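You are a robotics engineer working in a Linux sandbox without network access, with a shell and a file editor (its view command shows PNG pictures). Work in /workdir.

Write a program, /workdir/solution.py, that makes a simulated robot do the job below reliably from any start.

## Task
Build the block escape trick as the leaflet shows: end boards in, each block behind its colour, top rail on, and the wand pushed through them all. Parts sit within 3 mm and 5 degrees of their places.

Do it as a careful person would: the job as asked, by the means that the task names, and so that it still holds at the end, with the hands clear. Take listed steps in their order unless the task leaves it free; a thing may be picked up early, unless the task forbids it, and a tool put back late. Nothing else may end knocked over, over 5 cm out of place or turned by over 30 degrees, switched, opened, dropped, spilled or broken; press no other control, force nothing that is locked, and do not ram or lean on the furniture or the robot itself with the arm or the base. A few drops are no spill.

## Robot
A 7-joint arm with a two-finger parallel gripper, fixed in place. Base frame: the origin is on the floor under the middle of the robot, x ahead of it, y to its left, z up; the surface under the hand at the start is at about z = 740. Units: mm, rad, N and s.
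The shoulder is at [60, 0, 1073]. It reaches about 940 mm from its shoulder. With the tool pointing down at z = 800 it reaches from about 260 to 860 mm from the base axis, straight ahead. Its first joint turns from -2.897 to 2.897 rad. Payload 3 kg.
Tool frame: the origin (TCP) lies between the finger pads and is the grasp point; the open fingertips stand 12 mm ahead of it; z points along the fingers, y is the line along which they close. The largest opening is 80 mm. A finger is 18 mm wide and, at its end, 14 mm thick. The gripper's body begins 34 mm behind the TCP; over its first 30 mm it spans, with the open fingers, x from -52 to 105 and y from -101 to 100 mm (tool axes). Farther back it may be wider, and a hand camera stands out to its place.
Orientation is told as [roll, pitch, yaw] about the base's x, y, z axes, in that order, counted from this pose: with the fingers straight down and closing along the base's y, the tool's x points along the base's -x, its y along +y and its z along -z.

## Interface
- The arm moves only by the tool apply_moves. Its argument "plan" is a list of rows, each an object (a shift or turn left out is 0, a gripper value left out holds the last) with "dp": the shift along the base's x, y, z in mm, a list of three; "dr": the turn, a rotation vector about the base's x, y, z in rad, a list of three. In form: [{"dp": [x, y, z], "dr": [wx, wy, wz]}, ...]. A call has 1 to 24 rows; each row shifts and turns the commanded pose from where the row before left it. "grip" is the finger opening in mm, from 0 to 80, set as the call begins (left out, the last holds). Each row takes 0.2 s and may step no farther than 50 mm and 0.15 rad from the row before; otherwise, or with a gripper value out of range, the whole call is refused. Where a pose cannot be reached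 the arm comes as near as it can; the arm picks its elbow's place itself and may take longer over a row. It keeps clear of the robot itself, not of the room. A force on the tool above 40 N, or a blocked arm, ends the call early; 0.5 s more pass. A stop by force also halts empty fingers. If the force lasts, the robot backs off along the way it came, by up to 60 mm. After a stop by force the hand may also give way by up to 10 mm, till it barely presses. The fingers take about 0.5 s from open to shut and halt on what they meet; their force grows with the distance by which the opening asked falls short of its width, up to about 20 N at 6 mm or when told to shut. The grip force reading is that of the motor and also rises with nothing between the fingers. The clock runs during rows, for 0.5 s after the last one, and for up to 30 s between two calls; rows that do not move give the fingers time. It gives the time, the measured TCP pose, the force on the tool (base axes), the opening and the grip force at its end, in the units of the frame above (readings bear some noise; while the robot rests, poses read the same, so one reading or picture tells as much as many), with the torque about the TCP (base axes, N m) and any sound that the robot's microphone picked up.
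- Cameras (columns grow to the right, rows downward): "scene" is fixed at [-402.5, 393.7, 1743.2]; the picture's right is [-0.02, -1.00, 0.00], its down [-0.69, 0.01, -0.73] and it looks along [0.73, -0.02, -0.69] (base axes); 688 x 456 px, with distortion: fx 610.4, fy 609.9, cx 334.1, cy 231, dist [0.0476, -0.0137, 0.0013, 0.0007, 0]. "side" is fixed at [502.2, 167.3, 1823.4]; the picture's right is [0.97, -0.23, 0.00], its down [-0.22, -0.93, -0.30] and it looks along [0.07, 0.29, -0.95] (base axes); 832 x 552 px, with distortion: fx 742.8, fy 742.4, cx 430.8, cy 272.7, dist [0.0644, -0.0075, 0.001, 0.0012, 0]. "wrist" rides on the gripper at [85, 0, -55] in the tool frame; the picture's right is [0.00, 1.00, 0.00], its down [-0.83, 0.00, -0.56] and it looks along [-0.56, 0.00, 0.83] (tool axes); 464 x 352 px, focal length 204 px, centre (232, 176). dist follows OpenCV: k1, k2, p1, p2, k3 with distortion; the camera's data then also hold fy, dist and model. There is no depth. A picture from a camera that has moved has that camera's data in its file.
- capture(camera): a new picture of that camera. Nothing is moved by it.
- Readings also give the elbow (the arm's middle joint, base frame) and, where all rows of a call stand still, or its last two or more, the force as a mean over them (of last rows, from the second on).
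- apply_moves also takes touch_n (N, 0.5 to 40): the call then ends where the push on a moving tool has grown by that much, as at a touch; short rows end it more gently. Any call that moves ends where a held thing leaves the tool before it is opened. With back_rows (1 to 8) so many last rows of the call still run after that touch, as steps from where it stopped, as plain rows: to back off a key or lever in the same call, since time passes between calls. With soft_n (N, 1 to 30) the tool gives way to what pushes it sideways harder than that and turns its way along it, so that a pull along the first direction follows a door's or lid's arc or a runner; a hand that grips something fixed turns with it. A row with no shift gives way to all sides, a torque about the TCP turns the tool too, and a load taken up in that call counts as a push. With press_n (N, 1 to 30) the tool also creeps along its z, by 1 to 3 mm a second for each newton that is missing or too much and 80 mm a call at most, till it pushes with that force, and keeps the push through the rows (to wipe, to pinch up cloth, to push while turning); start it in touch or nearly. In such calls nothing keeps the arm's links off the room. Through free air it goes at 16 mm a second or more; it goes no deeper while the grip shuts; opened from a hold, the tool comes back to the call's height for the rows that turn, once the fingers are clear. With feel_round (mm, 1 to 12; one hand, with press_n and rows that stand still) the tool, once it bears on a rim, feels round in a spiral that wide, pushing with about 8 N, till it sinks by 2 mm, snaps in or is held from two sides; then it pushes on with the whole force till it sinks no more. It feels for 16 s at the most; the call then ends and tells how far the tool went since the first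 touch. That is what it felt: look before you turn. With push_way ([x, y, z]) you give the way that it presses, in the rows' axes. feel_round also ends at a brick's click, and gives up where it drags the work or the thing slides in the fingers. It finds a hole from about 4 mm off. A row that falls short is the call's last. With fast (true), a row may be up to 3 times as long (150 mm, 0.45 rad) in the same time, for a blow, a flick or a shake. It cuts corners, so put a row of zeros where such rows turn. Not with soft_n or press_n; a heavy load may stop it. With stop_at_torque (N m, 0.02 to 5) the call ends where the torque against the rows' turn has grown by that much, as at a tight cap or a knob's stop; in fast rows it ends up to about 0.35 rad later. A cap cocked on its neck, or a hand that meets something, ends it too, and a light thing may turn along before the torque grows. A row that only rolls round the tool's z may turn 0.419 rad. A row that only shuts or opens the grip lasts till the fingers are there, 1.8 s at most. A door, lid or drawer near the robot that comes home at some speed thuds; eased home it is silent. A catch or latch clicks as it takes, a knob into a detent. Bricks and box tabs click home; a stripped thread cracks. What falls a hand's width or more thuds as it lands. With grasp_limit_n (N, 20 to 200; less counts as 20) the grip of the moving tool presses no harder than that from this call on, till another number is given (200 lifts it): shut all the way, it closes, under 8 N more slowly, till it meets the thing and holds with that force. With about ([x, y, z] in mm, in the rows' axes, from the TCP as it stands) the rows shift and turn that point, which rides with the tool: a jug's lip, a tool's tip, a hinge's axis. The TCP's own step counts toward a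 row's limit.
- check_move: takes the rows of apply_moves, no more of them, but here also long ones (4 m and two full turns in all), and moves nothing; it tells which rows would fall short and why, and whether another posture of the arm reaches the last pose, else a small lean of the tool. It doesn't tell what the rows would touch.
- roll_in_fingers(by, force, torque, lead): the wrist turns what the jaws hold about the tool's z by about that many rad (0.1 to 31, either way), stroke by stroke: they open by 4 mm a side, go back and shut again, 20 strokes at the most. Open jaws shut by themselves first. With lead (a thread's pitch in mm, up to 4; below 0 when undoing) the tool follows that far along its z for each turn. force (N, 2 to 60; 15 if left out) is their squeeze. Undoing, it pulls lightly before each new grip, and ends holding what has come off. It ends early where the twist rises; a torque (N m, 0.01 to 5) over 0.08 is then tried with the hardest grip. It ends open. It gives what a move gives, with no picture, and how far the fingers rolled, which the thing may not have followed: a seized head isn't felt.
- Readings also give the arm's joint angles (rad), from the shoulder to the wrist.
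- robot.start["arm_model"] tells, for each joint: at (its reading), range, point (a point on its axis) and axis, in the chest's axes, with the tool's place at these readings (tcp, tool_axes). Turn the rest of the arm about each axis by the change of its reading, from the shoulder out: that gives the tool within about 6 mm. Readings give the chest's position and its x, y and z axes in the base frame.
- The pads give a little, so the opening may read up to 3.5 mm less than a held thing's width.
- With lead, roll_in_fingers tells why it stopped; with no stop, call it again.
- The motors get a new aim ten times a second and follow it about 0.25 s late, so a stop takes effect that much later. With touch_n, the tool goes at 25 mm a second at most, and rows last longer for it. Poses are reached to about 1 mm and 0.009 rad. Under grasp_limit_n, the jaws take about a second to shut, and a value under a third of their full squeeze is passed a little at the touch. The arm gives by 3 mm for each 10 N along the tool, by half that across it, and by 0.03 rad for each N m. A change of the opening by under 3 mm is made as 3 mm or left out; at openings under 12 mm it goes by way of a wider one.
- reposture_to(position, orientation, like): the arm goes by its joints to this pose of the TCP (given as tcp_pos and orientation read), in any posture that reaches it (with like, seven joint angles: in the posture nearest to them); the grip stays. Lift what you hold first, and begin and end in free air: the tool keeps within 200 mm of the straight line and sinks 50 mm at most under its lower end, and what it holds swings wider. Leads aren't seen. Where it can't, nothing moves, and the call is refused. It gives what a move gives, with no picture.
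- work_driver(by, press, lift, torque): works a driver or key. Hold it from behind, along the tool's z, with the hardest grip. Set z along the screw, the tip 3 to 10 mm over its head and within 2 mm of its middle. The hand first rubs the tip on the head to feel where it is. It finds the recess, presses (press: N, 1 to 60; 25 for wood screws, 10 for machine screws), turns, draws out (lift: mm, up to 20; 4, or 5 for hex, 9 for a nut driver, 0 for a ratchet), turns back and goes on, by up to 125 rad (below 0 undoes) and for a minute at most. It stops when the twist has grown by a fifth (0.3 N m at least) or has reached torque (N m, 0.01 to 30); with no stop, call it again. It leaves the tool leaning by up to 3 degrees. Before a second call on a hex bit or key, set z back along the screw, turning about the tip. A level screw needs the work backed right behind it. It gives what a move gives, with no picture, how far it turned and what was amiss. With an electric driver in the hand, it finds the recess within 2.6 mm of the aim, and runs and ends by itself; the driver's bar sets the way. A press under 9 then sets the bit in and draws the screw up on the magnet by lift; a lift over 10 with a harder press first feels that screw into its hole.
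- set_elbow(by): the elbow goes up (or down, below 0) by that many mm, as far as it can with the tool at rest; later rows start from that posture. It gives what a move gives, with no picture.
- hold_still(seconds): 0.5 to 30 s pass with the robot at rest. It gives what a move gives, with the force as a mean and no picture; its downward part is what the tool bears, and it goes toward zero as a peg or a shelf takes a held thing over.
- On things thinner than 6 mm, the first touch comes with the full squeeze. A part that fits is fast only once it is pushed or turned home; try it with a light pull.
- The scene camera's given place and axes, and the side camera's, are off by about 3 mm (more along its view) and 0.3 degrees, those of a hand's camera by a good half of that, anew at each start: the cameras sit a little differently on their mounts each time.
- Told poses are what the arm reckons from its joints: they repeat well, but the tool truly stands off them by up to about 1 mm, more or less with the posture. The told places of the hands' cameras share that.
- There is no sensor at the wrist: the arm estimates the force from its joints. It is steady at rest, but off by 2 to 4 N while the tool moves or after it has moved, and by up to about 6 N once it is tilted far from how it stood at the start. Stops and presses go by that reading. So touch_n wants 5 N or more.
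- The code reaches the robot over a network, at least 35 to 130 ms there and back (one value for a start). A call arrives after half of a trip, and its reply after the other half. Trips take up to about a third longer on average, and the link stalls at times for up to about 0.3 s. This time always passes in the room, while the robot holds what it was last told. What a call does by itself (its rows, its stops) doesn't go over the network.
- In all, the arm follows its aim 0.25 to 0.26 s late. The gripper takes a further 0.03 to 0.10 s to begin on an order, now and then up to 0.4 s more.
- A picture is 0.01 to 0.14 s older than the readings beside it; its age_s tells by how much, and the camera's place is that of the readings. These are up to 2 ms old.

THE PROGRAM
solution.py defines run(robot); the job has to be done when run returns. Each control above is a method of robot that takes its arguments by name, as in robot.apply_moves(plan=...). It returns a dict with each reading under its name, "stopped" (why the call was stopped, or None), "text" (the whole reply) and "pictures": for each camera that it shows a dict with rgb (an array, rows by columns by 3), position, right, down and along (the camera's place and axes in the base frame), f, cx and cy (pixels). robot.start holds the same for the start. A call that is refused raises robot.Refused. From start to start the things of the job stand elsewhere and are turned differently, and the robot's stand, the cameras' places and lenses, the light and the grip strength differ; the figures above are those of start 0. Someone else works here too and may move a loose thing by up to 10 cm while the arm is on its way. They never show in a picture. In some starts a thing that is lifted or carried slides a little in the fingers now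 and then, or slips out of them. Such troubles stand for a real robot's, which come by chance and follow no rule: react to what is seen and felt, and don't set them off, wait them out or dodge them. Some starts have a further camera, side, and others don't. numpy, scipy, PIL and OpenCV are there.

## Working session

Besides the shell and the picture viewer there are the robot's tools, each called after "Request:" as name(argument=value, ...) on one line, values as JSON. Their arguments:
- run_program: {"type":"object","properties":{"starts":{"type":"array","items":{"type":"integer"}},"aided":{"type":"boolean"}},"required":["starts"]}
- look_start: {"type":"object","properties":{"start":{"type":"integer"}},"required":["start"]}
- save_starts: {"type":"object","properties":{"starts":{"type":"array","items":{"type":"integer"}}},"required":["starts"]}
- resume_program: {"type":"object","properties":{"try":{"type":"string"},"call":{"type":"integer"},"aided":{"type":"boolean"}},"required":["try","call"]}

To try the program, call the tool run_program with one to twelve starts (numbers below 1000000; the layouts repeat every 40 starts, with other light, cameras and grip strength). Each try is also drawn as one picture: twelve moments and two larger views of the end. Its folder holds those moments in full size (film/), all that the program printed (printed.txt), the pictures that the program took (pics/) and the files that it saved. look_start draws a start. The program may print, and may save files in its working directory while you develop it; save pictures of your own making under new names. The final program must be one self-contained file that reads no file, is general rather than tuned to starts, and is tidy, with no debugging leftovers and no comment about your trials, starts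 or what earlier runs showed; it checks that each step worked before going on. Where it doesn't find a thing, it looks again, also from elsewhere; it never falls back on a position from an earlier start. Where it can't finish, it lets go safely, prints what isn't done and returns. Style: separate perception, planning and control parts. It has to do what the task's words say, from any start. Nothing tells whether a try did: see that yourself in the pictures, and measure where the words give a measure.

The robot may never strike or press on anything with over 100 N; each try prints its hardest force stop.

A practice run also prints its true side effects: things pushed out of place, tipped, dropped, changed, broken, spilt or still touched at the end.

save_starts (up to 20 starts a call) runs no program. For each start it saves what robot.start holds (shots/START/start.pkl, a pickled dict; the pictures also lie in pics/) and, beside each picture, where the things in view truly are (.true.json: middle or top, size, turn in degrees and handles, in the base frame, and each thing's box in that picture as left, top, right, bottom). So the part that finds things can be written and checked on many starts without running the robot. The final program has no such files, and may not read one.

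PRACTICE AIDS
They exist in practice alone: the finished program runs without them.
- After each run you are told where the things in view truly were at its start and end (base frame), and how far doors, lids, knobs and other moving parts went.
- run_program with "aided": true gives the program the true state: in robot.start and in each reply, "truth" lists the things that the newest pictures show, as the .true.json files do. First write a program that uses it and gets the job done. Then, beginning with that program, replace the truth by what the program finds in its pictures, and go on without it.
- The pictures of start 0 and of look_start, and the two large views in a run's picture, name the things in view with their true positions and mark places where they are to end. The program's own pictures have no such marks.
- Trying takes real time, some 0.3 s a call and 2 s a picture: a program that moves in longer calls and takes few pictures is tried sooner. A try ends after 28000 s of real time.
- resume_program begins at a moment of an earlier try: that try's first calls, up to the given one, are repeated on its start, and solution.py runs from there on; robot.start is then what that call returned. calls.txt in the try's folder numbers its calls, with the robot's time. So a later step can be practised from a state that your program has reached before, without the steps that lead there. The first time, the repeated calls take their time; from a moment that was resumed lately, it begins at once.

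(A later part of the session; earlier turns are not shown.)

```bash
cd /workdir && cat src/25_scene.py; cat dev/hook.py
```

```text
SEATED = 2.5, 4 * DEG


class Sighting:
    """How much the views speak for a shape at a pose: in all (gain), and for each sample in sight (quality)."""

    def __init__(self, shape, pose, views, blockers, match=0.0):
        (self.gain,), (self.sight,) = rate(shape, pose[None], views, 0.5, blockers=blockers)
        self.pose, self.match, self.quality = pose, match, self.gain / max(self.sight, 15)
        self.merit = self.quality + self.match

    @staticmethod
    def of(shape, fit, views, blockers):
        """That of a fit or, if the views clearly bear it out better, that of one of its lookalikes."""
        match = fit.match if fit.seen > 15 else 0.0
        sightings = [Sighting(shape, fit.pose @ other, views, blockers, match) for other in shape.lookalikes]
        return max(sightings, key=lambda one: one.gain - 0.2 * one.sight + 2.0 * (one is sightings[0]))

    def beats(self, other, share, lead):
        return self.gain > other.gain + share * abs(other.gain) + lead


def workplace(step):
    """Places on a grid over all that lies ahead of the robot."""
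    places = disc(np.zeros(2), 1050, step)
    return places[(np.linalg.norm(places, axis=1) > 400) & (np.abs(np.arctan2(*places.T[::-1]) - 0.5) < 1.5)]


class Thing:
    def __init__(self, name, shape):
        self.name, self.shape = name, shape
        self.pose = self.seat = self.whereabouts = None
        self.views, self.places = [], []

    def lose(self, whereabouts):
        self.pose, self.seat, self.views, self.whereabouts = None, None, [], whereabouts[:2].copy()


class Scene:
    """What is known of the things on the table, and of the camera."""

    def __init__(self):
        self.plinth = Thing('plinth', PLINTH)
        self.block_tray, self.wand_tray = Thing('block tray', BLOCK_TRAY), Thing('wand tray', WAND_TRAY)
        self.basket, self.leaflet = Thing('basket', BASKET), Thing('leaflet', LEAFLET)
        self.boards = [Thing('end board', BOARD) for _ in range(2)]
        self.blocks = {colour: Thing(colour + ' block', shape) for colour, shape in BLOCKS.items()}
        self.rail, self.wand = Thing('top rail', RAIL), Thing('wand', WAND)
        self.furniture = [self.plinth, self.block_tray, self.wand_tray, self.basket, self.leaflet]
        self.parts = [*self.blocks.values(), *self.boards, self.rail, self.wand]
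        self.mount, self.cast = np.eye(4), 1.0
        self.overview, self.dots = [], []

    def solids(self, *without):
        things = [t for t in self.furniture + self.parts if t.pose is not None and t not in without]
        return sum((t.shape.solids.at(t.pose) for t in things), Boxes())

    def blockers(self, *things):
        return self.solids(*things, self.block_tray, self.wand_tray).grown(-0.3)

    def seated(self):
        return [part for part in self.parts if part.seat is not None]

    def vacant(self, part):
        """Those of a part's places that no other part is in."""
        return [place for place in part.places if all(other.seat is not place for other in self.parts if other is not part)]

    def loose(self, *without):
        return [part for part in self.parts if part.seat is None and part.pose is not None and part not in without]

    def take_overview(self, views):
        self.overview, self.cast = views, colour_cast(views)
        for view in views:
            view.cast = self.cast

    def calibrate(self, views):
        """Finds how the camera truly sits on the hand, from views of the plinth from several sides."""
        pose = self.plinth.pose
        for group, blur, give in ((views + self.overview, 5, 2.5), (views, 2, 1.0)):
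            level = upright(*pose[:2, 3], TABLE + PLINTH_TOP, yaw_of(pose))
            fit = Fit(PLINTH, level, group, slack((10, 10, 0.1), (0.05, 0.05, 3)), blur=blur,
                      mount=slack([give] * 3, [0.08 * give] * 3))
            pose = Sighting.of(PLINTH, fit, group, Boxes()).pose
        if fit.match > 0.4:
            self.mount = inverse(views[0].told) @ views[0].pose
            self.plinth.pose, self.plinth.views = pose, views
        for view in self.overview:
            view.pose = view.told @ self.mount
        return fit.match > 0.4

    def read_dots(self, views):
        """Notes the colours of the plinth's dots, from one end to the other; tells whether each is plain to see."""
        dots = carry(self.plinth.pose, [(x, DOT_Y, PLINTH_TOP) for x in POCKET_X])
        seen = sum(np.array([pick(view.evidence(colour, 1), view.project(dots), cv2.BORDER_CONSTANT) for colour in BLOCKS])
                   for view in views)
        shares = seen[..., 0] / np.maximum(seen[..., 1], 1)
        order = max(itertools.permutations(range(6)), key=lambda rows: shares[rows, range(6)].sum())
        if shares[order, range(6)].min() < 0.2:
            return False
        self.dots = [list(BLOCKS)[row] for row in order]
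        self.plinth.shape = plinth_shape(self.dots)
        return True

    def polish(self, thing, pose, views, blockers):
        """Fits a thing that is near this pose. A part may be askew; print on other things may mislead the fit."""
        shape = thing.shape
        level = Sighting.of(shape, Fit(shape, pose, views, RESTING, blockers, blur=2.5), views, blockers)
        if thing in self.parts:
            other = Sighting.of(shape, Fit(shape, level.pose, views, ASKEW, blockers, blur=4), views, blockers)
        else:
            other = Sighting(shape, pose, views, blockers, level.match)
        return other if other.beats(level, 0.12, 3) else level

    def adopt(self, thing, poses, views, expected=False):
        """Takes the best of these poses for the thing's, if the views bear it out; a pose in its place counts for more."""
        blockers = self.blockers(thing)
        sightings = [self.polish(thing, pose, views, blockers) for pose in poses]
        best = max(sightings, key=lambda one: one.gain * (1.5 if self.seat_of(thing, one.pose) else 1.0))
        tests = best.quality > thing.shape.least, best.merit > (0.66 if thing in self.parts else 0.5)
        if not (any(tests) if expected else all(tests)):
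            return False
        sunk = TABLE - thing.shape.solids.at(best.pose).corners()[:, 2].min() if thing in self.parts else 0
        thing.pose, thing.views = moved(best.pose, max(sunk, 0) * Z), list(views)
        return True

    def locate(self, thing, views, centre=None, radius=140, leaning=False):
        """Searches the views for a thing, round a centre or everywhere, and in its places on the plinth."""
        if thing is self.plinth and self.seated():
            return self.locate_assembly(views, centre, radius)
        shape = thing.shape
        places = workplace(shape.step) if centre is None else disc(centre, radius, shape.step)
        poses = resting_poses(shape, places, 1.4 * shape.step, shape.rests)
        if thing is self.leaflet:
            poses = poses[(unit(poses[:, :2, 3]) * poses[:, :2, 1]).sum(1) > 0.5]
        if thing not in self.parts:
            return self.adopt(thing, search(shape, poses, shape.step, views)[:3], views)
        ground = Ground(self.solids(thing, *self.loose()))
        groups = [search(shape, ground.settle(shape, poses), shape.step, views, ground)]
        if leaning:
            step = 1.4 * shape.step
            poses = ground.prop(shape, resting_poses(shape, disc(centre, radius, step), 1.4 * step, shape.leans))
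            groups.append(search(shape, poses, step, views, freedoms=(SLIDING, TIPPING)))
        found = [pose for group in groups for pose in group[shape.solids.clearance(group, self.solids(thing)) > -7][:4]]
        seats = [place.pose for place in self.vacant(thing)]
        if seats:
            seats = map(self.in_holes, range(-264, 265, 6)) if thing is self.wand else seats
            blockers = self.blockers(thing)
            found.append(max(seats, key=lambda seat: Sighting(shape, seat, views, blockers).gain))
        return bool(found) and self.adopt(thing, found, views)

    def nearby(self, shape, pose, views, blockers, step=3.0):
        """The best pose within a few steps of this one."""
        changes = steps_of(shape, SLIDING * [[1], [1], [0.7]], step * np.array([0, -1, 1, -2, 2, -3, 3]))
        return search(shape, spun(pose[None], changes)[0], step, views, blockers=blockers)[0]

    def track(self, thing, views):
        """Finds a thing again in new views; tells whether it still is about where it was, as far as they show."""
        if thing is self.wand and thing.seat and abs(self.wand_offset()) < 40:
            return self.track_in_holes(views)
        before, earlier, blockers = thing.pose, thing.views[-2:], self.blockers(thing)
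        if not self.adopt(thing, [before, self.nearby(thing.shape, before, views, blockers)], views, expected=True):
            return Sighting(thing.shape, before, views, blockers).sight < 20
        if earlier and np.linalg.norm(thing.pose[:3, 3] - before[:3, 3]) < 3:
            self.adopt(thing, [thing.pose], earlier + views, expected=True)
        return True

    def track_in_holes(self, views):
        """Finds how far the wand is in, where little more than its tips may show; tells whether it may be there."""
        blockers, offset = self.blockers(self.wand), self.wand_offset()
        stiffness = slack((2, 0.7, 0.7), (0.01, 0.2, 0.2), self.plinth.pose[:3, :3])

        def fitted_near(middle):
            fits = (Fit(WAND, self.in_holes(middle + step), views, stiffness, blockers) for step in (0, -2, 2, -4, 4))
            return max((Sighting.of(WAND, fit, views, blockers) for fit in fits), key=lambda sighting: sighting.merit)

        likeliest = max(offset + np.arange(-100, 101, 2), key=lambda at: Sighting(WAND, self.in_holes(at), views, blockers).gain)
        firm, slid = fitted_near(offset), fitted_near(likeliest)
        best = slid if slid.quality > WAND.least and slid.beats(firm, 0.1, 3) else firm
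        if best.quality > 0.15:
            self.wand.pose = best.pose
        return best.sight < 45 or best.quality > 0.1

    def in_sight(self, thing, view):
        corners = thing.shape.solids.at(thing.pose).corners()
        ahead = carry(inverse(view.pose), corners)[:, 2] > 0
        hidden = (self.blockers(thing) + view.hand).hide(corners + 2 * Z, view.eye)
        return np.mean(ahead & view.frames(view.project(corners)) & ~hidden) > 0.6

    def refresh(self, things, views):
        """Looks near by for those of the things that the views do not show where they are believed to be."""
        for thing in things:
            showing = [view for view in views if thing.pose is not None and self.in_sight(thing, view)]
            if not showing:
                continue
            shape, earlier, blockers = thing.shape, thing.views, self.blockers(thing)
            old = Sighting(shape, thing.pose, showing, blockers)
            if old.quality < 0.8 * shape.least and self.locate(thing, views, old.pose[:3, 3], 115):
                if Sighting(shape, thing.pose, views, blockers).gain < 1.5 * max(old.gain, 0) + 12:
                    thing.pose, thing.views = old.pose, earlier

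    def assembly(self):
        """The plinth and the parts that are seated in it, as one shape."""
        members = [(thing.shape, inverse(self.plinth.pose) @ thing.pose) for thing in [self.plinth] + self.seated()]
        return joined(members, PLINTH.step, least=0.18)

    def over_assembly(self, whole, pose):
        """What may hide the assembly at a pose: other things, and its own members."""
        return self.blockers(self.plinth, *self.seated()) + whole.solids.at(pose).grown(-0.6)

    def sight_assembly(self, whole, pose, views):
        return Sighting(whole, pose, views, self.over_assembly(whole, pose))

    def locate_assembly(self, views, centre, radius):
        whole, blockers = self.assembly(), self.blockers(self.plinth, *self.seated())
        poses = resting_poses(whole, disc(centre, radius, whole.step), 1.4 * whole.step, whole.rests)
        fits = (Fit(whole, pose, views, RESTING, blockers) for pose in [self.plinth.pose, *search(whole, poses, whole.step, views)[:2]])
        best = max((self.sight_assembly(whole, fit.pose, views) for fit in fits), key=lambda sighting: sighting.gain)
        if best.quality < whole.least or best.gain < 20:
            return False
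        self.move_plinth(best.pose)
        return True

    def track_plinth(self, views):
        """Fits the plinth anew, for it may be nudged and the arm errs in each posture; tells whether it may be there."""
        whole, pose = self.assembly(), self.plinth.pose
        fit = Fit(PLINTH, pose, views, slack((1, 1, 0.7), (0.1, 0.1, 0.15)), self.blockers(self.plinth))
        best = self.sight_assembly(whole, fit.pose if fit.match > 0.45 and apart(fit.pose, pose)[0] < 2.5 else pose, views)
        if best.sight > 30 and best.quality < 0.45:
            near = self.nearby(whole, pose, views, self.over_assembly(whole, pose), step=2.5)
            fit = Fit(whole, near, views, slack((2, 2, 0.7), (0.1, 0.1, 0.5)), self.blockers(self.plinth, *self.seated()))
            nudged = self.sight_assembly(whole, fit.pose, views)
            best = nudged if nudged.quality > 0.27 and nudged.beats(best, 0.25, 6) else best
        self.move_plinth(best.pose)
        return best.sight < 40 or best.quality > 0.2

    def is_shoved(self, way, view):
        """Whether a view shows the plinth moved by some of that shift."""
        whole = self.assembly()
        still, *shoved = (self.sight_assembly(whole, moved(self.plinth.pose, share * way), [view])
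                          for share in (0, *np.linspace(0.25, 1, 12)))
        return any(sighting.beats(still, 0.3, 5) for sighting in shoved)

    def move_plinth(self, pose):
        for part in self.seated():
            part.pose, part.views = pose @ inverse(self.plinth.pose) @ part.pose, []
        self.plinth.pose = pose

    def in_holes(self, offset):
        """The pose of the wand as it lies in the holes, so far off the middle."""
        return self.plinth.pose @ shift(offset, 0, WAND_Z)

    def wand_offset(self):
        return (inverse(self.plinth.pose) @ self.wand.pose)[0, 3]

    def seat_of(self, part, pose):
        """The place that a part is in at this pose, if any; the wand has its place once its tip is in a hole."""
        if part is self.wand and part.places:
            axis = carry(inverse(self.in_holes(0)) @ pose, np.outer(np.linspace(-WAND_END, WAND_END, 50), X))
            inmost = axis[np.abs(axis[:, 0]).argmin()]
            inside = abs(inmost[0]) < SLOT_X and np.hypot(*inmost[1:]) < 7 and abs(unit(axis[-1] - axis[0])[0]) > 0.98
            return part.places[0] if inside else None
        return next((p for p in self.vacant(part) if np.less(part.shape.distance(pose, p.pose), SEATED).all()), None)

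    def track_held(self, thing, view):
        """Finds how a thing sits between the fingers, where it may have slid or swung."""
        shape, axes, blockers = thing.shape, view.tool[:3, :3], self.blockers(thing)
        swings = np.arange(-0.55, 0.56, 3.5 / shape.radius)
        changes = np.array([(x, 0, z, 0, swing, 0) for x, z in disc(np.zeros(2), 20, 4) for swing in swings])
        starts = view.tool @ spun(np.eye(4)[None], changes)[0] @ inverse(view.tool) @ thing.pose
        far = search(shape, starts, 4.0, [view], freedoms=[np.kron(np.eye(2), axes.T)[[2, 0, 4]]], blockers=blockers)

        def fitted(start, shifts, turns, blur):
            return Sighting.of(shape, Fit(shape, start, [view], slack(shifts, turns, axes), blockers, blur), [view], blockers)

        options = [(0.0, fitted(thing.pose, (1, 0.4, 0.7), (0.5, 0.7, 0.3), 2)), (0.07, fitted(thing.pose, (3, 0.5, 3), (1, 3, 0.5), 4))]
        options += [(0.17, fitted(start, (3, 0.5, 3), (5, 4, 0.5), 3)) for start in far[:3]]
        _, best = max(options, key=lambda option: option[1].merit - option[0])
        if best.merit < 0.5:
            return False
        thing.pose = best.pose
        return True

    def bare_table(self, places, radius):
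        """Which of the places have bare table all round them in the overview."""
        points = np.insert(places[:, None] + disc(np.zeros(2), radius, radius / 2), 2, TABLE, axis=2)
        seen = sum(pick(view.evidence('oak', 3), view.project(points), cv2.BORDER_CONSTANT) for view in self.overview)
        return (seen[..., 0] > 0.4 * np.maximum(seen[..., 1], 0.5)).all(1)
# ---- development hook: logs calls, views and estimates against the truth
import pickle, time, traceback, json
np.set_printoptions(precision=1, suppress=True, linewidth=200)
LOG = dict(views=[], events=[], calls=[])
STATE = dict(truth={}, clock=0.0, n=0, pic=0)
NAMES = {'plinth': 'weighted plinth', 'wand': 'black wand', 'basket': 'washing basket', 'leaflet': 'block escape leaflet'}
LINES = []


def say(*a):
    LINES.append(' '.join(map(str, (f"[{STATE['clock']:.0f}s c{STATE['n']} p{STATE['pic']}]", *a))))


class Proxy:
    def __init__(self, robot):
        self.robot = robot

    def __getattr__(self, name):
        target = getattr(self.robot, name)
        if name in ('start', 'Refused'):
            return target

        def call(**k):
            r = target(**k)
            STATE['n'] += 1
            STATE['clock'] = r.get('clock', STATE['clock'])
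            if name == 'capture':
                STATE['pic'] += 1
                STATE['raw'] = r['pictures']['wrist']
                STATE['truth'] = r.get('truth') or []
            else:
                STATE['reply'] = r
                LOG['calls'].append((STATE['n'], name, k, {q: v for q, v in r.items() if q not in ('pictures', 'truth')}))
                if (r['stopped'] and 'as was asked' not in str(r['stopped']) and 'it sank' not in str(r['stopped'])) or 'out of reach' in r['text']:
                    say('   STOP', r['stopped'], [l[:160] for l in r['text'].split('\n') if 'reach' in l], r['tcp_pos'], r['force'], r['finger_gap'], r['joint angles'])
                heard = [l for l in r['text'].split('\n') if 'sound' in l or 'thud' in l]
                if heard:
                    say('   SOUND', heard)
            return r
        return call


def off_truth(thing):
    ts = [t for t in STATE['truth'] or [] if t['name'] == NAMES.get(thing.name, thing.name)]
    if not ts or thing.pose is None:
        return ''
    t = min(ts, key=lambda t: np.linalg.norm(np.array(t['centre']) - thing.pose[:3, 3]))
    return f"err {thing.pose[:3, 3] - t['centre']} {wrap(yaw_of(thing.pose) - t.get('yaw', 0) * DEG, np.pi) / DEG:.1f}" + (f" tilt{t['tilt']}" if t.get('tilt', 0) > 2 else '')


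def rel(a, b):
    m, s = difference(np.eye(4), inverse(a) @ b)
    return f'{m} {s / DEG}'


def wrap_method(cls, name, after=None, before=None):
    inner = getattr(cls, name)

    def outer(self, *a, **k):
        ctx = before(self, *a, **k) if before else None
        try:
            r = inner(self, *a, **k)
        except Setback as e:
            if not getattr(e, 'told', False):
                say('SETBACK in', name, ':', e, STATE.get('feel') if name in ('insert', 'seize') else ''); e.told = True
            if name == 'insert':
                event('miss', self.load and self.load.thing, place=a[0].pose, goal=a[1], misses=a[0].misses - 1, at=STATE['felt'])
            raise
        if after:
            after(self, r, ctx, *a, **k)
        return r
    setattr(cls, name, outer)


def event(kind, thing, **k):
    LOG['events'].append(dict(kind=kind, pic=STATE['pic'], call=STATE['n'], name=thing and thing.name, pose=thing and thing.pose is not None and thing.pose.copy(), **k))


def qual(sc, t, views):
    if t.pose is None:
        return ''
    s = Sighting(t.shape, t.pose, views, sc.blockers(t))
    return 'q%.0f/%.2f' % (s.gain, s.quality)


def after_look(b, v, ctx, *a):
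    v.n = STATE['pic']
    LOG['views'].append(dict(n=v.n, call=STATE['n'], pic=STATE['raw'], tool=v.tool, gap=b.arm.gap, mount=b.scene.mount, cast=b.scene.cast, truth=STATE['truth'],
                             poses=[(t.name, None if t.pose is None else t.pose.copy(), t.seat is not None) for t in b.scene.furniture + b.scene.parts],
                             load=b.load and (b.load.thing.name, b.load.grasp['pose'].copy())))


def desc(T):
    p = polar(T); return 'r%.0f tw%.0f p%.0f ro%.0f' % (p[0], p[3] / DEG, p[4] / DEG, p[5] / DEG)


def after_feel(a, r, c, pose, step=5):
    if step<5 and not r: say('     touch', rel(pose, a.pose), STATE['reply']['force'])
    STATE['feel'] = f"felt {rel(pose, a.pose)} {STATE['reply']['force']} gap {a.gap}"; STATE['felt'] = a.pose


wrap_method(Builder, 'look', after_look)
wrap_method(Arm, 'feel', after_feel)
wrap_method(Scene, 'locate', lambda sc, r, c, t, views, *a, **k: say('locate', t.name, r, t.pose[:3, 3] if r else '', qual(sc, t, views) if r else '', off_truth(t) if r else ''))
wrap_method(Scene, 'calibrate', lambda sc, r, c, views: say('calibrate', r, rel(np.eye(4), sc.mount), off_truth(sc.plinth)))
wrap_method(Scene, 'track', lambda sc, r, c, t, v: (event('track', t), say('  track', t.name, r, rel(c, t.pose), qual(sc, t, v), off_truth(t), ('SEAT ' + rel(t.seat.pose, t.shape.nearest(t.pose, t.seat.pose))) if t.seat and t.shape is not WAND else 'OFFSET %.1f' % sc.wand_offset() if t.seat else '')), lambda sc, t, v: t.pose)
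wrap_method(Scene, 'track_held', lambda sc, r, c, t, v: (event('held', t), say('  held', t.name, r, rel(c, t.pose), qual(sc, t, [v]), off_truth(t))), lambda sc, t, v: t.pose)
wrap_method(Scene, 'track_plinth', lambda sc, r, c, v: (event('plinth', sc.plinth), say('  plinth', r, rel(c, sc.plinth.pose), 'q%.2f' % sc.sight_assembly(sc.assembly(), sc.plinth.pose, v).quality, off_truth(sc.plinth))), lambda sc, v: sc.plinth.pose)
wrap_method(Builder, 'seize', lambda b, r, c, t, g, gap: say('SEIZE', t.name, f"w{g['width']:.0f} gap{gap:.0f} at", g['pose'][:3, 3], desc(b.arm.pose), 'read', b.arm.gap, 'off', rel(g['pose'], b.load.grasp['pose'])))
wrap_method(Builder, 'insert', lambda b, r, c, place, goal: (event('in', b.load.thing, place=place.pose, goal=goal, misses=place.misses, at=b.arm.pose, spare=not place.anchor), say('INSERT', desc(goal), 'spare' if not place.anchor else 'mouth ' + STATE.get('mouth', ''), 'end', rel(place.pose, b.load.thing.shape.nearest(b.load.pose(b.arm.pose), place.pose)), STATE['reply']['stopped'] and 'touch', STATE['reply']['force'])))
wrap_method(Arm, 'settle', lambda a, r, c, goal, back, lever: STATE.update(mouth=f"{c[0]} -> {rel(goal, a.pose)} n{STATE['n'] - c[1]}"), lambda a, goal, back, lever: (rel(goal, a.pose), STATE['n']))
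wrap_method(Builder, 'hunt', None, lambda b, t: say('HUNT', t.name))
wrap_method(Builder, 'inspect', None, lambda b, t: say('INSPECT'))
wrap_method(Builder, 'push_wand', lambda b, r, c: say('PUSHED to %.1f' % b.scene.wand_offset(), STATE['feel']))
for _n in ('travel', 'move', 'approach', 'present', 'check', 'deliver', 'carry_on', 'calibrate'):
    wrap_method(Builder, _n)
_run = run


def run(robot):
    t0 = time.process_time()
    try:
        _run(Proxy(robot))
        verdict(robot)
    except BaseException:
        say('CRASH', traceback.format_exc())
        raise
    finally:
        say('cpu', round(time.process_time() - t0))
        pickle.dump(LOG, open('log.pkl', 'wb'))
        open('hook.txt', 'w').write('\n'.join(LINES) + '\n')
wrap_method(Arm, 'press', lambda a, r, c, poses, **k: say('   EASE', k, (a.pose - c)[:3, 3], str(STATE['reply']['stopped'])[18:70]), lambda a, poses, **k: a.pose)
wrap_method(Arm, 'rebase', lambda a, r, c: c is not a.aim and say('   REBASE', rel(c, a.aim)), lambda a: a.aim)


def verdict(robot):
    T = robot.capture(camera='scene').get('truth') or []
    T += [t for t in STATE['truth'] if not any(t['name'] == u['name'] and np.linalg.norm(np.subtract(t['centre'], u['centre'])) < 5 for u in T)]
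    P = [t for t in T if t['name'] == 'weighted plinth']
    if not P:
        return
    P = upright(*P[0]['centre'], P[0]['yaw'] * DEG)
    goal = {c + ' block': (x, 0, 26) for c, x in zip(['green', 'red', 'yellow', 'purple', 'orange', 'blue'], POCKET_X)}
    goal.update({'top rail': (0, 0, 52), 'black wand': (0, 0, 25), 'end board': (117.5, 0, 31)})
    out = []
    for t in T:
        if t['name'] in goal:
            p = carry(inverse(P), t['centre'])
            d = p - np.array(goal[t['name']]) * ((np.sign(p[0]), 1, 1) if 'board' in t['name'] else 1)
            a = abs(wrap(t['yaw'] * DEG - yaw_of(P), np.pi)) / DEG
            out.append((np.linalg.norm(d), a, t['name'], d))
    w = [o for o in out if 'wand' in o[2]]
    say('VERDICT n', len(out), 'worst %.1f %s' % max((o[0], o[2]) for o in out), 'yaw %.0f' % max(o[1] for o in out), 'wand', w and w[0][3])



def after_shove(sc, r, c, way, view):
    whole = sc.assembly()
    S = [sc.sight_assembly(whole, moved(sc.plinth.pose, k * way), [view]) for k in np.linspace(0, 1, 9)]
    event('shove', sc.plinth, way=way)
    say('   STAGE', 'SHOVED' if r else '', 'sight %.0f' % S[0].sight, np.array([s.gain for s in S]).round(), off_truth(sc.plinth), STATE['reply']['force'])


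wrap_method(Scene, 'is_shoved', after_shove)
```

```bash
cd /workdir && cat src/30_planning.py
```

```text
# ======================================================================================
# Planning
# ======================================================================================

SHOULDER = np.array([60.0, 0.0])
COLUMN = (Boxes.rod(TABLE, 930, 82) + Boxes.rod(930, 1250, 135)).at(shift(*SHOULDER) @ turn(-Y * QUARTER))
ROOM = COLUMN + Boxes.spanning((-1500, 1500, -1500, 1500, TABLE - 100, TABLE), (-400, 60, -100, 100, TABLE, 1250))
STANDOFF, LIFT, RELEASE = 70.0, 45.0, 9.0
CRUISE, SURVEY_CLEAR = TABLE + 125, TABLE + 335
MOST_LEAN = 57 * DEG
HANDY = 530.0  # the distance from the shoulder at which the hand is freest


def polar(poses):
    """Poses of the tool as radius, azimuth, height, yaw against the azimuth, pitch and roll."""
    out = poses[..., :2, 3] - SHOULDER
    azimuth = np.arctan2(out[..., 1], out[..., 0])
    axes = poses @ TOOL_DOWN
    twist = wrap(np.arctan2(axes[..., 1, 0], axes[..., 0, 0]) - azimuth - 45 * DEG) + 45 * DEG
    pitch, roll = -np.arcsin(np.clip(axes[..., 2, 0], -1, 1)), np.arctan2(axes[..., 2, 1], axes[..., 2, 2])
    return np.stack([np.linalg.norm(out, axis=-1), azimuth, poses[..., 2, 3], twist, pitch, roll], -1)


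def from_polar(rows):
    return np.array([tool_pose([*(SHOULDER + radius * np.array([np.cos(azimuth), np.sin(azimuth)])), z],
                               azimuth + twist, pitch, roll) for radius, azimuth, z, twist, pitch, roll in rows])


def lean(tools):
    return np.arccos(np.clip(-tools[..., 2, 2], -1, 1))


def effort(starts, goals):
    """A small cost of going from poses to others, by which a plan that is under way is kept."""
    change = np.abs(polar(goals) - polar(starts))
    return 0.1 * change[..., 3] + 0.5 * (change @ (1, 600, 1, 100, 100, 100) > 25)


def outward(point):
    """The azimuth of a point as seen from the shoulder."""
    return np.arctan2(*(point[:2] - SHOULDER)[::-1])


def heading_of(picture):
    """The azimuth of the place on the table that a fixed camera looks at."""
    eye, along = np.array(picture['position']), np.array(picture['along'])
    return np.arctan2(*(eye + along * (TABLE - eye[2]) / along[2])[1::-1])


def survey_sweeps(heading):
    """Poses from which the camera looks straight down from high up: a first sweep, and two for a second look."""
    def pose(azimuth, radius):
        azimuth = heading + azimuth * DEG
        tool = tool_pose((0, 0, 0), azimuth + QUARTER, CAMERA_TILT)
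        return moved(tool, (radius * np.cos(azimuth), radius * np.sin(azimuth), 1170) - (tool @ CAMERA_MOUNT)[:3, 3])

    return [[pose(azimuth, radius) for azimuth in azimuths]
            for radius, azimuths in ((650, (-32, -5, 22, 48)), (560, (62, 35, 8, -19)), (690, (-50, -20, 10, 40)))]


class Reach:
    """The arm's kinematics, with its elbow up."""

    def __init__(self, model, chest, home):
        self.points, self.axes = carry(chest, model['point']), unit(np.array(model['axis']) @ chest[:3, :3].T)
        self.home, self.at = home, np.array(model['at'])
        self.low, self.high = np.array(model['range']).T
        self.low[3], self.high[3], self.low[5] = 0.72, 3.0, 0.1

    def forward(self, angles):
        poses = np.tile(np.eye(4), (len(angles), 1, 1))
        axes, points = [], []
        for axis, point, change in zip(self.axes, self.points, (angles - self.at).T):
            axes.append(poses[:, :3, :3] @ axis)
            points.append(poses[:, :3, :3] @ point + poses[:, :3, 3])
            link = np.tile(np.eye(4), (len(angles), 1, 1))
            link[:, :3, :3] = Rotation.from_rotvec(np.outer(change, axis)).as_matrix()
            link[:, :3, 3] = point - link[:, :3, :3] @ point
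            poses = poses @ link
        poses = poses @ self.home
        return poses, np.concatenate([np.cross(axes, poses[:, :3, 3] - points) / 300, axes], 2).transpose(1, 2, 0)

    def margin(self, goals):
        """How far the joints stay from their limits at these poses; below 0 where one is out of reach."""
        change = polar(goals) - polar(self.home)
        angles = np.tile([self.at[0], 0.3, 0, 1.9, 0, 0.9, self.at[6]], (len(goals), 1))
        angles[:, 0] += change[:, 1]
        angles[:, 6] -= change[:, 3]
        left = np.arange(len(goals))
        for _ in range(14):
            poses, jacobian = self.forward(angles[left])
            jacobian[:, :, 2] = 0
            turns = Rotation.from_matrix(goals[left, :3, :3] @ poses[:, :3, :3].transpose(0, 2, 1)).as_rotvec()
            miss = np.hstack([(goals[left] - poses)[:, :3, 3] / 300, turns])
            across = jacobian.transpose(0, 2, 1)
            step = (across @ np.linalg.solve(jacobian @ across + 1e-3 * np.eye(6), miss[..., None]))[..., 0]
            angles[left] += step / np.maximum(1, 2 * np.abs(step).max(1, keepdims=True))
            angles[:, 3] = np.maximum(angles[:, 3], 0.6)
            left = left[np.linalg.norm(miss, axis=1) >= 0.005]
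            if not len(left):
                break
        margin = np.minimum(angles - self.low, self.high - angles).min(1)
        margin[left] = -1.0
        return margin


GRASP = np.dtype([('pose', 'f8', (4, 4)), ('width', 'f8'), ('cost', 'f8')])


def both_ways(*amounts):
    return sorted({way * amount for amount in amounts for way in (-1, 1)})


def pinches(axis, width, point, depths, cost=0.0, pitches=(0, 10, 20, 35, 45)):
    """Poses of the tool in a part's frame that close along an axis; depths tell how far the TCP stays back."""
    square = np.roll(axis, 1)
    angles = sorted({(quarter + pitch) % 360 for quarter in (0, 90, 180, 270) for pitch in both_ways(*pitches)})
    found = []
    for angle, way, (depth, extra) in itertools.product(angles, (-1, 1), depths.items()):
        ahead = turn(axis * angle * DEG)[:3, :3] @ square
        found.append((frame(np.cross(way * axis, ahead), way * axis, ahead, point) @ shift(z=-depth), width, cost + extra))
    return np.array(found, GRASP)


def rolled(grasps, roll):
    """The grasps, turned about the part's length by so many degrees."""
    grasps = grasps.copy()
    grasps['pose'] = turn(X * roll * DEG) @ grasps['pose']
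    return grasps


def clear_of(shape, grasps):
    grasps = np.concatenate(grasps)
    return grasps[HAND_BODY.clearance(grasps['pose'], shape.solids) > 5]


def block_grasps(shape):
    depths = {6: 0.0, 9: 0.6, 3: 0.6}
    return clear_of(shape, [pinches(axis, CUBE, 0 * X, depths, cost) for axis, cost in ((X, 1.5), (Y, 0), (Z, 0))])


def board_grasps():
    return clear_of(BOARD, [pinches(X, 12, 7 * Z, {2: 0.0, 6: 0.5}), pinches(Y, 44, 3 * Z, {3: 1.0, 8: 1.3, 13: 2.0})])


def rail_grasps():
    """The rail is best held near its middle, with the camera over a mortise; a grasp across its edges adds reach."""
    groups = []
    for x, roll in itertools.product(both_ways(0, 30, 50, 64, 108, 120), both_ways(0, 4, 8, 11, 13, 15)):
        depths = {4: 0.0, 6.5: 0.5} if not roll else {5: 0.0, 8: 0.8}
        group = pinches(Y, 38 + 0.15 * abs(roll), x * X, depths, 0.4 * abs(roll) + 2 * bool(roll), (0, 10, 20, 30))
        towards = x * np.sign(group['pose'][:, 0, 0])
        group['cost'] += (abs(x) / 66) ** 3 + 1.5 * (towards < 45)
        groups.append(rolled(group[np.abs(group['pose'][:, 2, 2]) > 0.75], roll))
    return clear_of(RAIL, groups)


def wand_grasps(offsets, rolls, depths):
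    groups = [pinches(Y, 12, x * X, depths, pitches=(0, 10, 15, 20, 30)) for x in both_ways(*offsets)]
    return clear_of(WAND, [rolled(group[group['pose'][:, 2, 2] < -0.8], roll) for group in groups for roll in rolls])


def threading_grasps():
    """The wand is best held near its middle, and so that the camera sees its far end."""
    grasps = wand_grasps((5, 30, 60, 110), both_ways(0, 10, 20, 30), {4: 0.0, 7.5: 1.0})
    ends = [carry(inverse(pose), -np.sign(pose[0, 0]) * WAND_END * X) for pose in grasps['pose']]
    hidden = [PALM.grown(margin).hide(np.array(ends), CAMERA_MOUNT[:3, 3]) for margin in (1, 4)]
    grasps['cost'] += (grasps['pose'][:, 0, 3] / 80) ** 2 + 2.5 * hidden[0] + hidden[1]
    return grasps


GRASPS = {BOARD: board_grasps(), RAIL: rail_grasps(), WAND: threading_grasps(),
          **{shape: block_grasps(shape) for shape in BLOCKS.values()}}
PUSHING_GRASPS = wand_grasps((30, 60, 90, 115, 130, 139, 143, 146), both_ways(0, 5, 10, 20), {4: 0.0, 7.5: 0.6})


class Load:
    """A thing in the hand, the grasp that holds it, and the pose of the tool that took it up."""

    def __init__(self, thing, grasp):
        self.thing, self.grasp = thing, grasp.copy()
        self.origin, self.misses = thing.pose @ grasp['pose'], 0

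    def allow_for(self, error):
        """Takes in that part of the tool's error in grasping which the closing fingers do not take out."""
        move, spin = difference(np.eye(4), error)
        self.grasp['pose'] = self.grasp['pose'] @ shift(move[0], 0, move[2]) @ turn(Y * spin[1])

    def pose(self, tool):
        return tool @ inverse(self.grasp['pose'])

    def solids(self):
        return self.thing.shape.solids.at(self.pose(np.eye(4)))


def body(gap, load):
    """The hand and what it holds, in the tool frame."""
    hand = HAND_BODY + fingers(gap)
    return hand + load.solids() if load else hand


class Place:
    """Where a part is to be let go: a pose in the frame of an anchor, or of the base without one.

    The part comes in straight from hover mm back, and is between the walls that take it for the last entry mm.
    It may stop short by the leeway.
    """

    def __init__(self, anchor, local, hover, entry, leeway=2.2, back=Z, cost=0.0):
        self.anchor, self.local, self.local_back = anchor, local, back
        self.hover, self.entry, self.leeway, self.cost, self.misses = hover, entry, leeway, cost, 0

    @property
    def pose(self):
        return self.anchor.pose @ self.local if self.anchor else self.local

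    @property
    def back(self):
        return self.anchor.pose[:3, :3] @ self.local_back if self.anchor else self.local_back


def assign_places(scene):
    """Gives each part its places on the plinth, and returns the parts in the leaflet's steps."""
    plinth = scene.plinth
    slots = [Place(plinth, shift(way * SLOT_X, 0, BOARD_Z), hover=45, entry=12) for way in (-1, 1)]
    for board in scene.boards:
        board.places = slots
    for x, colour in zip(POCKET_X, scene.dots):
        scene.blocks[colour].places = [Place(plinth, shift(x, 0, BLOCK_Z), hover=48, entry=5)]
    scene.rail.places = [Place(plinth, shift(z=RAIL_Z), hover=28, entry=13.5)]
    scene.wand.places = [Place(plinth, shift(way * out, 0, BLOCK_Z), hover=SLOT_X + 28 + WAND_END - out,
                               entry=SLOT_X + 6 + WAND_END - out, leeway=30, back=way * X, cost=out / 40 - 0.5 * way)
                         for way in (-1, 1) for out in (93, 123, 153, 183)]
    blocks = list(scene.blocks.values())
    return [scene.boards, blocks[:3], blocks[3:], [scene.rail], [scene.wand]]


class Planner:
    def __init__(self, scene, reach):
        self.scene, self.reach = scene, reach
        self.failed = []

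    def obstacles(self, *without):
        """The room and the things in it; those that are only roughly known are taken as larger."""
        rough = (self.scene.basket, self.scene.leaflet)
        bulky = sum((t.shape.solids.at(t.pose).grown(5) for t in rough if t.pose is not None), ROOM)
        return bulky + self.scene.solids(*rough, *without)

    def failures(self, poses):
        """How often the hand has failed to get to each of these poses."""
        return sum((np.abs((poses - pose) * (60, 60, 60, 1)).max((-1, -2)) < 8 for pose in self.failed), np.zeros(poses.shape[:-2]))

    def strain(self, stops, widths, wider, obstacles):
        """How awkward each row of tool poses is, with the fingers wider by each of some amounts; infinite if it cannot be."""
        base = 2.5 * lean(stops[:, 0]) + 3 * lean(stops[:, 0]) ** 2 + 2.0 * self.failures(stops).max(1)
        cost = np.tile(base, (len(wider), 1))

        def charge(rows, chosen, measure, least, ample, price):
            chosen = chosen & np.isfinite(rows).any(0)
            if chosen.any():
                room = measure(stops[chosen].reshape(-1, 4, 4)).reshape(-1, stops.shape[1]).min(1)
                lack = np.maximum(ample - room, 0) / (ample - least)
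                rows[:, chosen] += np.where(room < least, np.inf, price * (lack + 2 * lack ** 4))

        for (k, extra), width in itertools.product(enumerate(wider), np.unique(widths)):
            charge(cost[k:k + 1], widths == width, lambda poses: fingers(width, extra).clearance(poses, obstacles, 4.0), 0, 4, 1.2)
        charge(cost, True, lambda poses: HAND_BODY.clearance(poses, obstacles, 10.0), 1, 10, 1.2)
        charge(cost, True, self.reach.margin, 0, 0.15, 0.6)
        return cost

    def picking(self, thing, pose, grasps):
        """The cost of each grasp on a thing that lies at a pose, and the best opening for it."""
        tools, wider = pose @ grasps['pose'], np.array([14, 9, 6])
        stops = np.stack([tools @ shift(z=-back) for back in (0, 25, STANDOFF)] + [moved(tools, LIFT * Z)], 1)
        costs = self.strain(stops, grasps['width'], wider, self.obstacles(thing)) + 0.1 * (14 - wider[:, None])
        return costs.min(0) + grasps['cost'], grasps['width'] + wider[costs.argmin(0)]

    def is_free(self, thing, place):
        scene, solids = self.scene, thing.shape.solids
        return (all(part.seat is not place for part in scene.seated())
                and solids.clearance(place.pose, scene.solids(thing, *scene.seated(), *scene.furniture))[0] > 0
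                and solids.clearance(moved(place.pose, place.back * place.hover), self.obstacles(thing))[0] > 3)

    def placing(self, thing, places, grasps, grace=0.0):
        """For each grasp: the least cost of letting the thing go at one of the places, which, and the tool's pose."""
        obstacles, symmetries = self.obstacles(thing).grown(-grace), np.array(thing.shape.symmetries)
        best, which, goals = np.full(len(grasps), np.inf), np.zeros(len(grasps), int), np.zeros((len(grasps), 4, 4))
        for index, place in enumerate(places):
            tools = place.pose @ symmetries[:, None] @ grasps['pose']
            way, grasp = np.nonzero(lean(tools) < (33 * DEG if thing.shape is WAND else MOST_LEAN))
            if not len(way) or not self.is_free(thing, place):
                continue
            tools = tools[way, grasp]
            hovers = moved(tools, place.back * place.hover)
            stops = np.stack([tools, (tools + hovers) / 2, hovers, moved(hovers, LIFT * Z), tools @ shift(z=-STANDOFF)], 1)
            blind = tools[:, :3, 0] @ place.back < -0.85
            cost = (self.strain(stops, grasps['width'][grasp], [RELEASE], obstacles)[0] + place.cost + 3.0 * blind
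                    + effort(thing.pose @ grasps['pose'][grasp], hovers))
            for k in np.nonzero(np.isfinite(cost))[0]:
                if cost[k] < best[grasp[k]]:
                    best[grasp[k]], which[grasp[k]], goals[grasp[k]] = cost[k], index, tools[k]
        return best, which, goals

    def good_grasps(self, thing, pose, grasps, hand):
        """Those of the grasps that can be made on the thing at a pose, the easiest first, with costs and openings."""
        grasps = grasps[lean(pose @ grasps['pose']) < MOST_LEAN]
        cost, gaps = self.picking(thing, pose, grasps)
        cost += effort(hand, pose @ grasps['pose'] @ shift(z=-STANDOFF))
        order = np.argsort(cost)[:min(np.isfinite(cost).sum(), 240)]
        return grasps[order], cost[order], gaps[order]

    def grasp(self, thing, hand, direct=True, indirect=True):
        """The grasp and the opening by which to take a part to its place or, failing that, to a spare place."""
        grasps, cost, gaps = self.good_grasps(thing, thing.pose, GRASPS[thing.shape], hand)
        if direct and len(grasps):
            total = cost + self.placing(thing, thing.places, grasps)[0]
            if np.isfinite(total.min()):
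                return grasps[total.argmin()], gaps[total.argmin()]
        spare = self.spare_place(thing, grasps, cost) if indirect and len(grasps) else None
        return spare and (grasps[spare[1]], gaps[spare[1]])

    @contextlib.contextmanager
    def supposing(self, changes):
        """Lets some parts be at other poses, or at none, for a while."""
        before = {part: part.pose for part in changes}
        for part, pose in changes.items():
            part.pose = pose
        yield
        for part, pose in before.items():
            part.pose = pose

    def around(self, thing, reach):
        """The loose parts within that distance of the thing or of its places, the nearest first."""
        solids = sum((thing.shape.solids.at(spot.pose) for spot in [thing, *thing.places]), Boxes())
        gaps = {part: part.shape.solids.clearance(part.pose, solids, reach)[0] for part in self.scene.loose()}
        return sorted((part for part in gaps if gaps[part] < reach), key=gaps.get)

    def hindrance(self, thing, hand):
        """A loose part that can be moved and that, alone or together with others, keeps the thing from its place."""
        def frees(group):
            with self.supposing(dict.fromkeys(group)):
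                return self.grasp(thing, hand)

        parts = [part for part in self.around(thing, 110.0) if part is not thing]
        parts = [part for part in parts if self.grasp(part, hand, direct=False)] if frees(parts) else []
        groups = [[part] for part in parts] + [parts[:count] for count in range(2, len(parts) + 1)]
        return next((group[-1] for group in groups if frees(group)), None)

    def drags(self, part, hand):
        """Ways to draw a low part along with the shut fingers on its top, as (cost, part, pose of the tool, shift)."""
        solids, others, found = part.shape.solids, self.obstacles(part), []
        heights = solids.at(part.pose).corners()[:, 2]
        top = np.append(part.pose[:2, 3], heights.max())
        tools = np.array([tool_pose(top, yaw * DEG, pitch * DEG) @ shift(9 * np.sign(pitch), 0, -12)
                          for yaw in range(0, 360, 10) for pitch in both_ways(0, 15, 35)])
        for angle, length in itertools.product(yaw_of(part.pose) + np.arange(16) * np.pi / 8, (20, 35)):
            way = length * np.array([np.cos(angle), np.sin(angle), 0])
            room = solids.clearance([moved(part.pose, share * way + 3 * Z) for share in (0.3, 0.6, 1)], others, 3.0)
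            if room.min() > -1 and np.ptp(heights) < 1.4 * CUBE:
                stops = np.stack([moved(tools, step + rise * Z) for step in (0 * way, way) for rise in (0, STANDOFF)], 1)
                cost = self.strain(stops, np.zeros(len(tools)), [0], others)[0] + effort(hand, tools)
                remote = abs(np.linalg.norm((top + way)[:2] - SHOULDER) - HANDY) / 40
                found.append((cost.min() + remote - 0.3 * room[-1] - length / 20, part, tools[cost.argmin()], way))
        return [drag for drag in found if np.isfinite(drag[0])]

    def drag(self, thing, hand):
        """A way to draw the thing, or a part next to it, aside; if possible so that the thing can then be gripped."""
        rated = [drag for part in self.around(thing, 30.0) for drag in self.drags(part, hand)]
        drags = [drag[1:] for drag in sorted(rated, key=lambda drag: drag[0])]
        for part, tool, way in drags:
            with self.supposing({part: moved(part.pose, way)}):
                if len(self.good_grasps(thing, thing.pose, GRASPS[thing.shape], hand)[0]):
                    return part, tool, way
        return min(drags, key=lambda drag: drag[0] is not thing, default=None)

    def spare_poses(self, thing):
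        """Ways to set a thing down on bare table, those that are near and have room first."""
        shape, places = thing.shape, workplace(45)
        places = places[np.abs(np.linalg.norm(places - SHOULDER, axis=1) - HANDY) < 150]
        poses = resting_poses(shape, places[self.scene.bare_table(places, 50)], shape.radius / 4, shape.rests)
        ends = poses[:, None, :2, 3] + shape.solids.corners()[[0, 7]] @ poses[:, :2, :3].transpose(0, 2, 1)
        poses = poses[self.scene.bare_table(ends.reshape(-1, 2), 25).reshape(-1, 2).all(1)]
        room = shape.solids.clearance(poses, self.scene.solids(thing), 60.0)
        cost = np.linalg.norm(poses[:, :2, 3] - thing.pose[:2, 3], axis=1) - 6 * room
        return poses[[k for k in np.argsort(cost) if room[k] > 25]]

    def spare_place(self, thing, grasps, costs):
        """A place on the table from which the part can go on to its own, or else be set upright first."""
        poses, onward = self.spare_poses(thing)[:150], GRASPS[thing.shape]
        direct = self.placing(thing, thing.places, onward)[0]
        if not np.isfinite(direct).any():
            return None
        standing = [Place(None, pose, hover=LIFT, entry=0) for pose in poses[poses[:, 2, 2] > 0.9][:16]]
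        return (self.stopover(thing, poses, grasps, costs, direct)
                or self.stopover(thing, poses, grasps, costs, self.placing(thing, standing, onward)[0]))

    def stopover(self, thing, poses, grasps, costs, onward_costs):
        """The best place, near one of the poses, for changing a grasp for an onward one, and which grasp that is."""
        onward, found = GRASPS[thing.shape].copy(), []
        onward['cost'] += onward_costs
        onward = onward[np.argsort(onward['cost'])[:np.isfinite(onward['cost']).sum()]]
        for pose in poses:
            usable = onward[lean(pose @ onward['pose']) < MOST_LEAN][:60]
            later = self.picking(thing, pose, usable)[0].min(initial=np.inf)
            if np.isfinite(later):
                places = [Place(None, moved(pose, rise * Z), hover=LIFT, entry=0, leeway=8, cost=rise) for rise in (0, 5, 12)]
                cost, which, _ = self.placing(thing, places, grasps)
                best = (costs + cost).argmin()
                found += [((costs + cost)[best] + later, places[which[best]], best)] if np.isfinite(cost[best]) else []
            if len(found) == 8:
                break
        return min(found, key=lambda f: f[0])[1:] if found else None

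    def place(self, load, places):
        """At which of the places to let go of the load, and the tool's pose there; at need the fingers may graze."""
        for grace in (0.0, 1.0):
            cost, which, goals = self.placing(load.thing, places, load.grasp[None], grace)
            if np.isfinite(cost[0]):
                return places[which[0]], goals[0]
        return None

    def stroke(self, wand, hand):
        """For the wand that is part way in: a grasp on its free end, the opening, and the shift to push it by."""
        way_home = -self.scene.wand_offset() * self.scene.plinth.pose[:3, 0]
        grasps, cost, gaps = self.good_grasps(wand, wand.pose, PUSHING_GRASPS, hand)
        options = []
        for share in np.linspace(1, 0.2, 5) if len(grasps) else ():
            tools = moved(wand.pose @ grasps['pose'], share * way_home)
            stops = np.stack([tools, moved(tools, -share * way_home / 2), tools @ shift(z=-STANDOFF)], 1)
            total = cost + self.strain(stops, grasps['width'], [RELEASE], self.obstacles(wand))[0]
            total += np.sqrt(1 - share) * (8 + 30 / np.linalg.norm(share * way_home))
            options += [(total.min(), total.argmin(), share)] if np.isfinite(total.min()) else []
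        if not options:
            return None
        _, best, share = min(options)
        return grasps[best], gaps[best], share * way_home

    def viewpoint(self, target, distance, yaw, slant, load):
        """A pose from which the camera sees the target well, about from that distance, side and slant."""
        options = np.array(list(itertools.product(np.arange(-170, 181, 10) * DEG, (-22, -10, 0, 12, 25), (1, 1.3, 1.7, 2.3))))
        towards = unit(np.array([-np.sin(25 * DEG), 0.5 if load else 0.0, np.cos(25 * DEG)]))
        tools = np.array([tool_pose(target, yaw + side, pitch * DEG)
                          @ shift(*(-CAMERA_MOUNT[:3, 3] - towards * distance * scale)) for side, pitch, scale in options])
        cost = np.abs(options[:, 0]) + 2 * np.abs((25 - options[:, 1]) * DEG - slant) + 2 * options[:, 2]
        cost += 2 * self.failures(tools)
        obstacles = self.obstacles(load and load.thing)
        tall = self.scene.solids(*self.scene.parts, self.scene.plinth, self.scene.block_tray, self.scene.wand_tray)
        cost += 3 * tall.hide((tools @ CAMERA_MOUNT)[:, :3, 3], np.asarray(target, float))
        fine = (body(MAX_GAP, load).clearance(tools, obstacles) > 20) & (self.reach.margin(tools) > 0.08)
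        fine &= tools[:, 2, 3] > CRUISE - 25
        return tools[fine][cost[fine].argmin()] if fine.any() else None

    def path(self, start, goal, gap, load):
        """Poses that lead from one to another, over and round the things between, or None."""
        a, b = polar(start), polar(goal)
        routes = [[a, b]] if apart(start, goal)[0] < 60 or min(a[2], b[2]) > CRUISE else []
        for rise, radii, steep in itertools.product((-30, 0, 40, 90, 160), ((0, 999), (400, 640), (400, 500)), (0, 70)):
            top = max(a[2], b[2], CRUISE + rise) + max(rise, 0) / 2
            out, back = ([end, [*end[:2], min(end[2] + steep, top), *end[3:]], [np.clip(end[0], *radii), end[1], top, *end[3:]]]
                         for end in (a, b))
            routes.append(out + back[::-1])
        obstacles, hand = self.obstacles(load and load.thing), body(gap, load)
        least = min(6, hand.clearance([start, goal], obstacles).min() - 1)
        rated = []
        for route in routes:
            rows = [a]
            for p, q in zip(np.array(route), np.array(route[1:])):
                run = np.linalg.norm((q - p)[:3] * (1, max(p[0], q[0]), 1))
                spin = np.linalg.norm([(q - p)[1] + (q - p)[3], *(q - p)[4:]])
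                rows += list(np.linspace(p, q, int(np.ceil(max(run / 36, spin / 0.13))) + 1)[1:])
            poses = from_polar(rows + [b] * (len(rows) == 1))
            room = hand.clearance(poses, obstacles, 28.0)
            if room.min() > least:
                low = np.maximum(CRUISE - poses[:, 2, 3], 0) / 30
                rated.append((len(poses) + low.sum() + 6 * (((28 - room) / 14) ** 2).sum(), poses))
        for _, poses in sorted(rated, key=lambda r: r[0]):
            if len(poses) < 3 or self.reach.margin(poses[1:-1]).min() > -0.02:
                return poses[1:]
        return None
```

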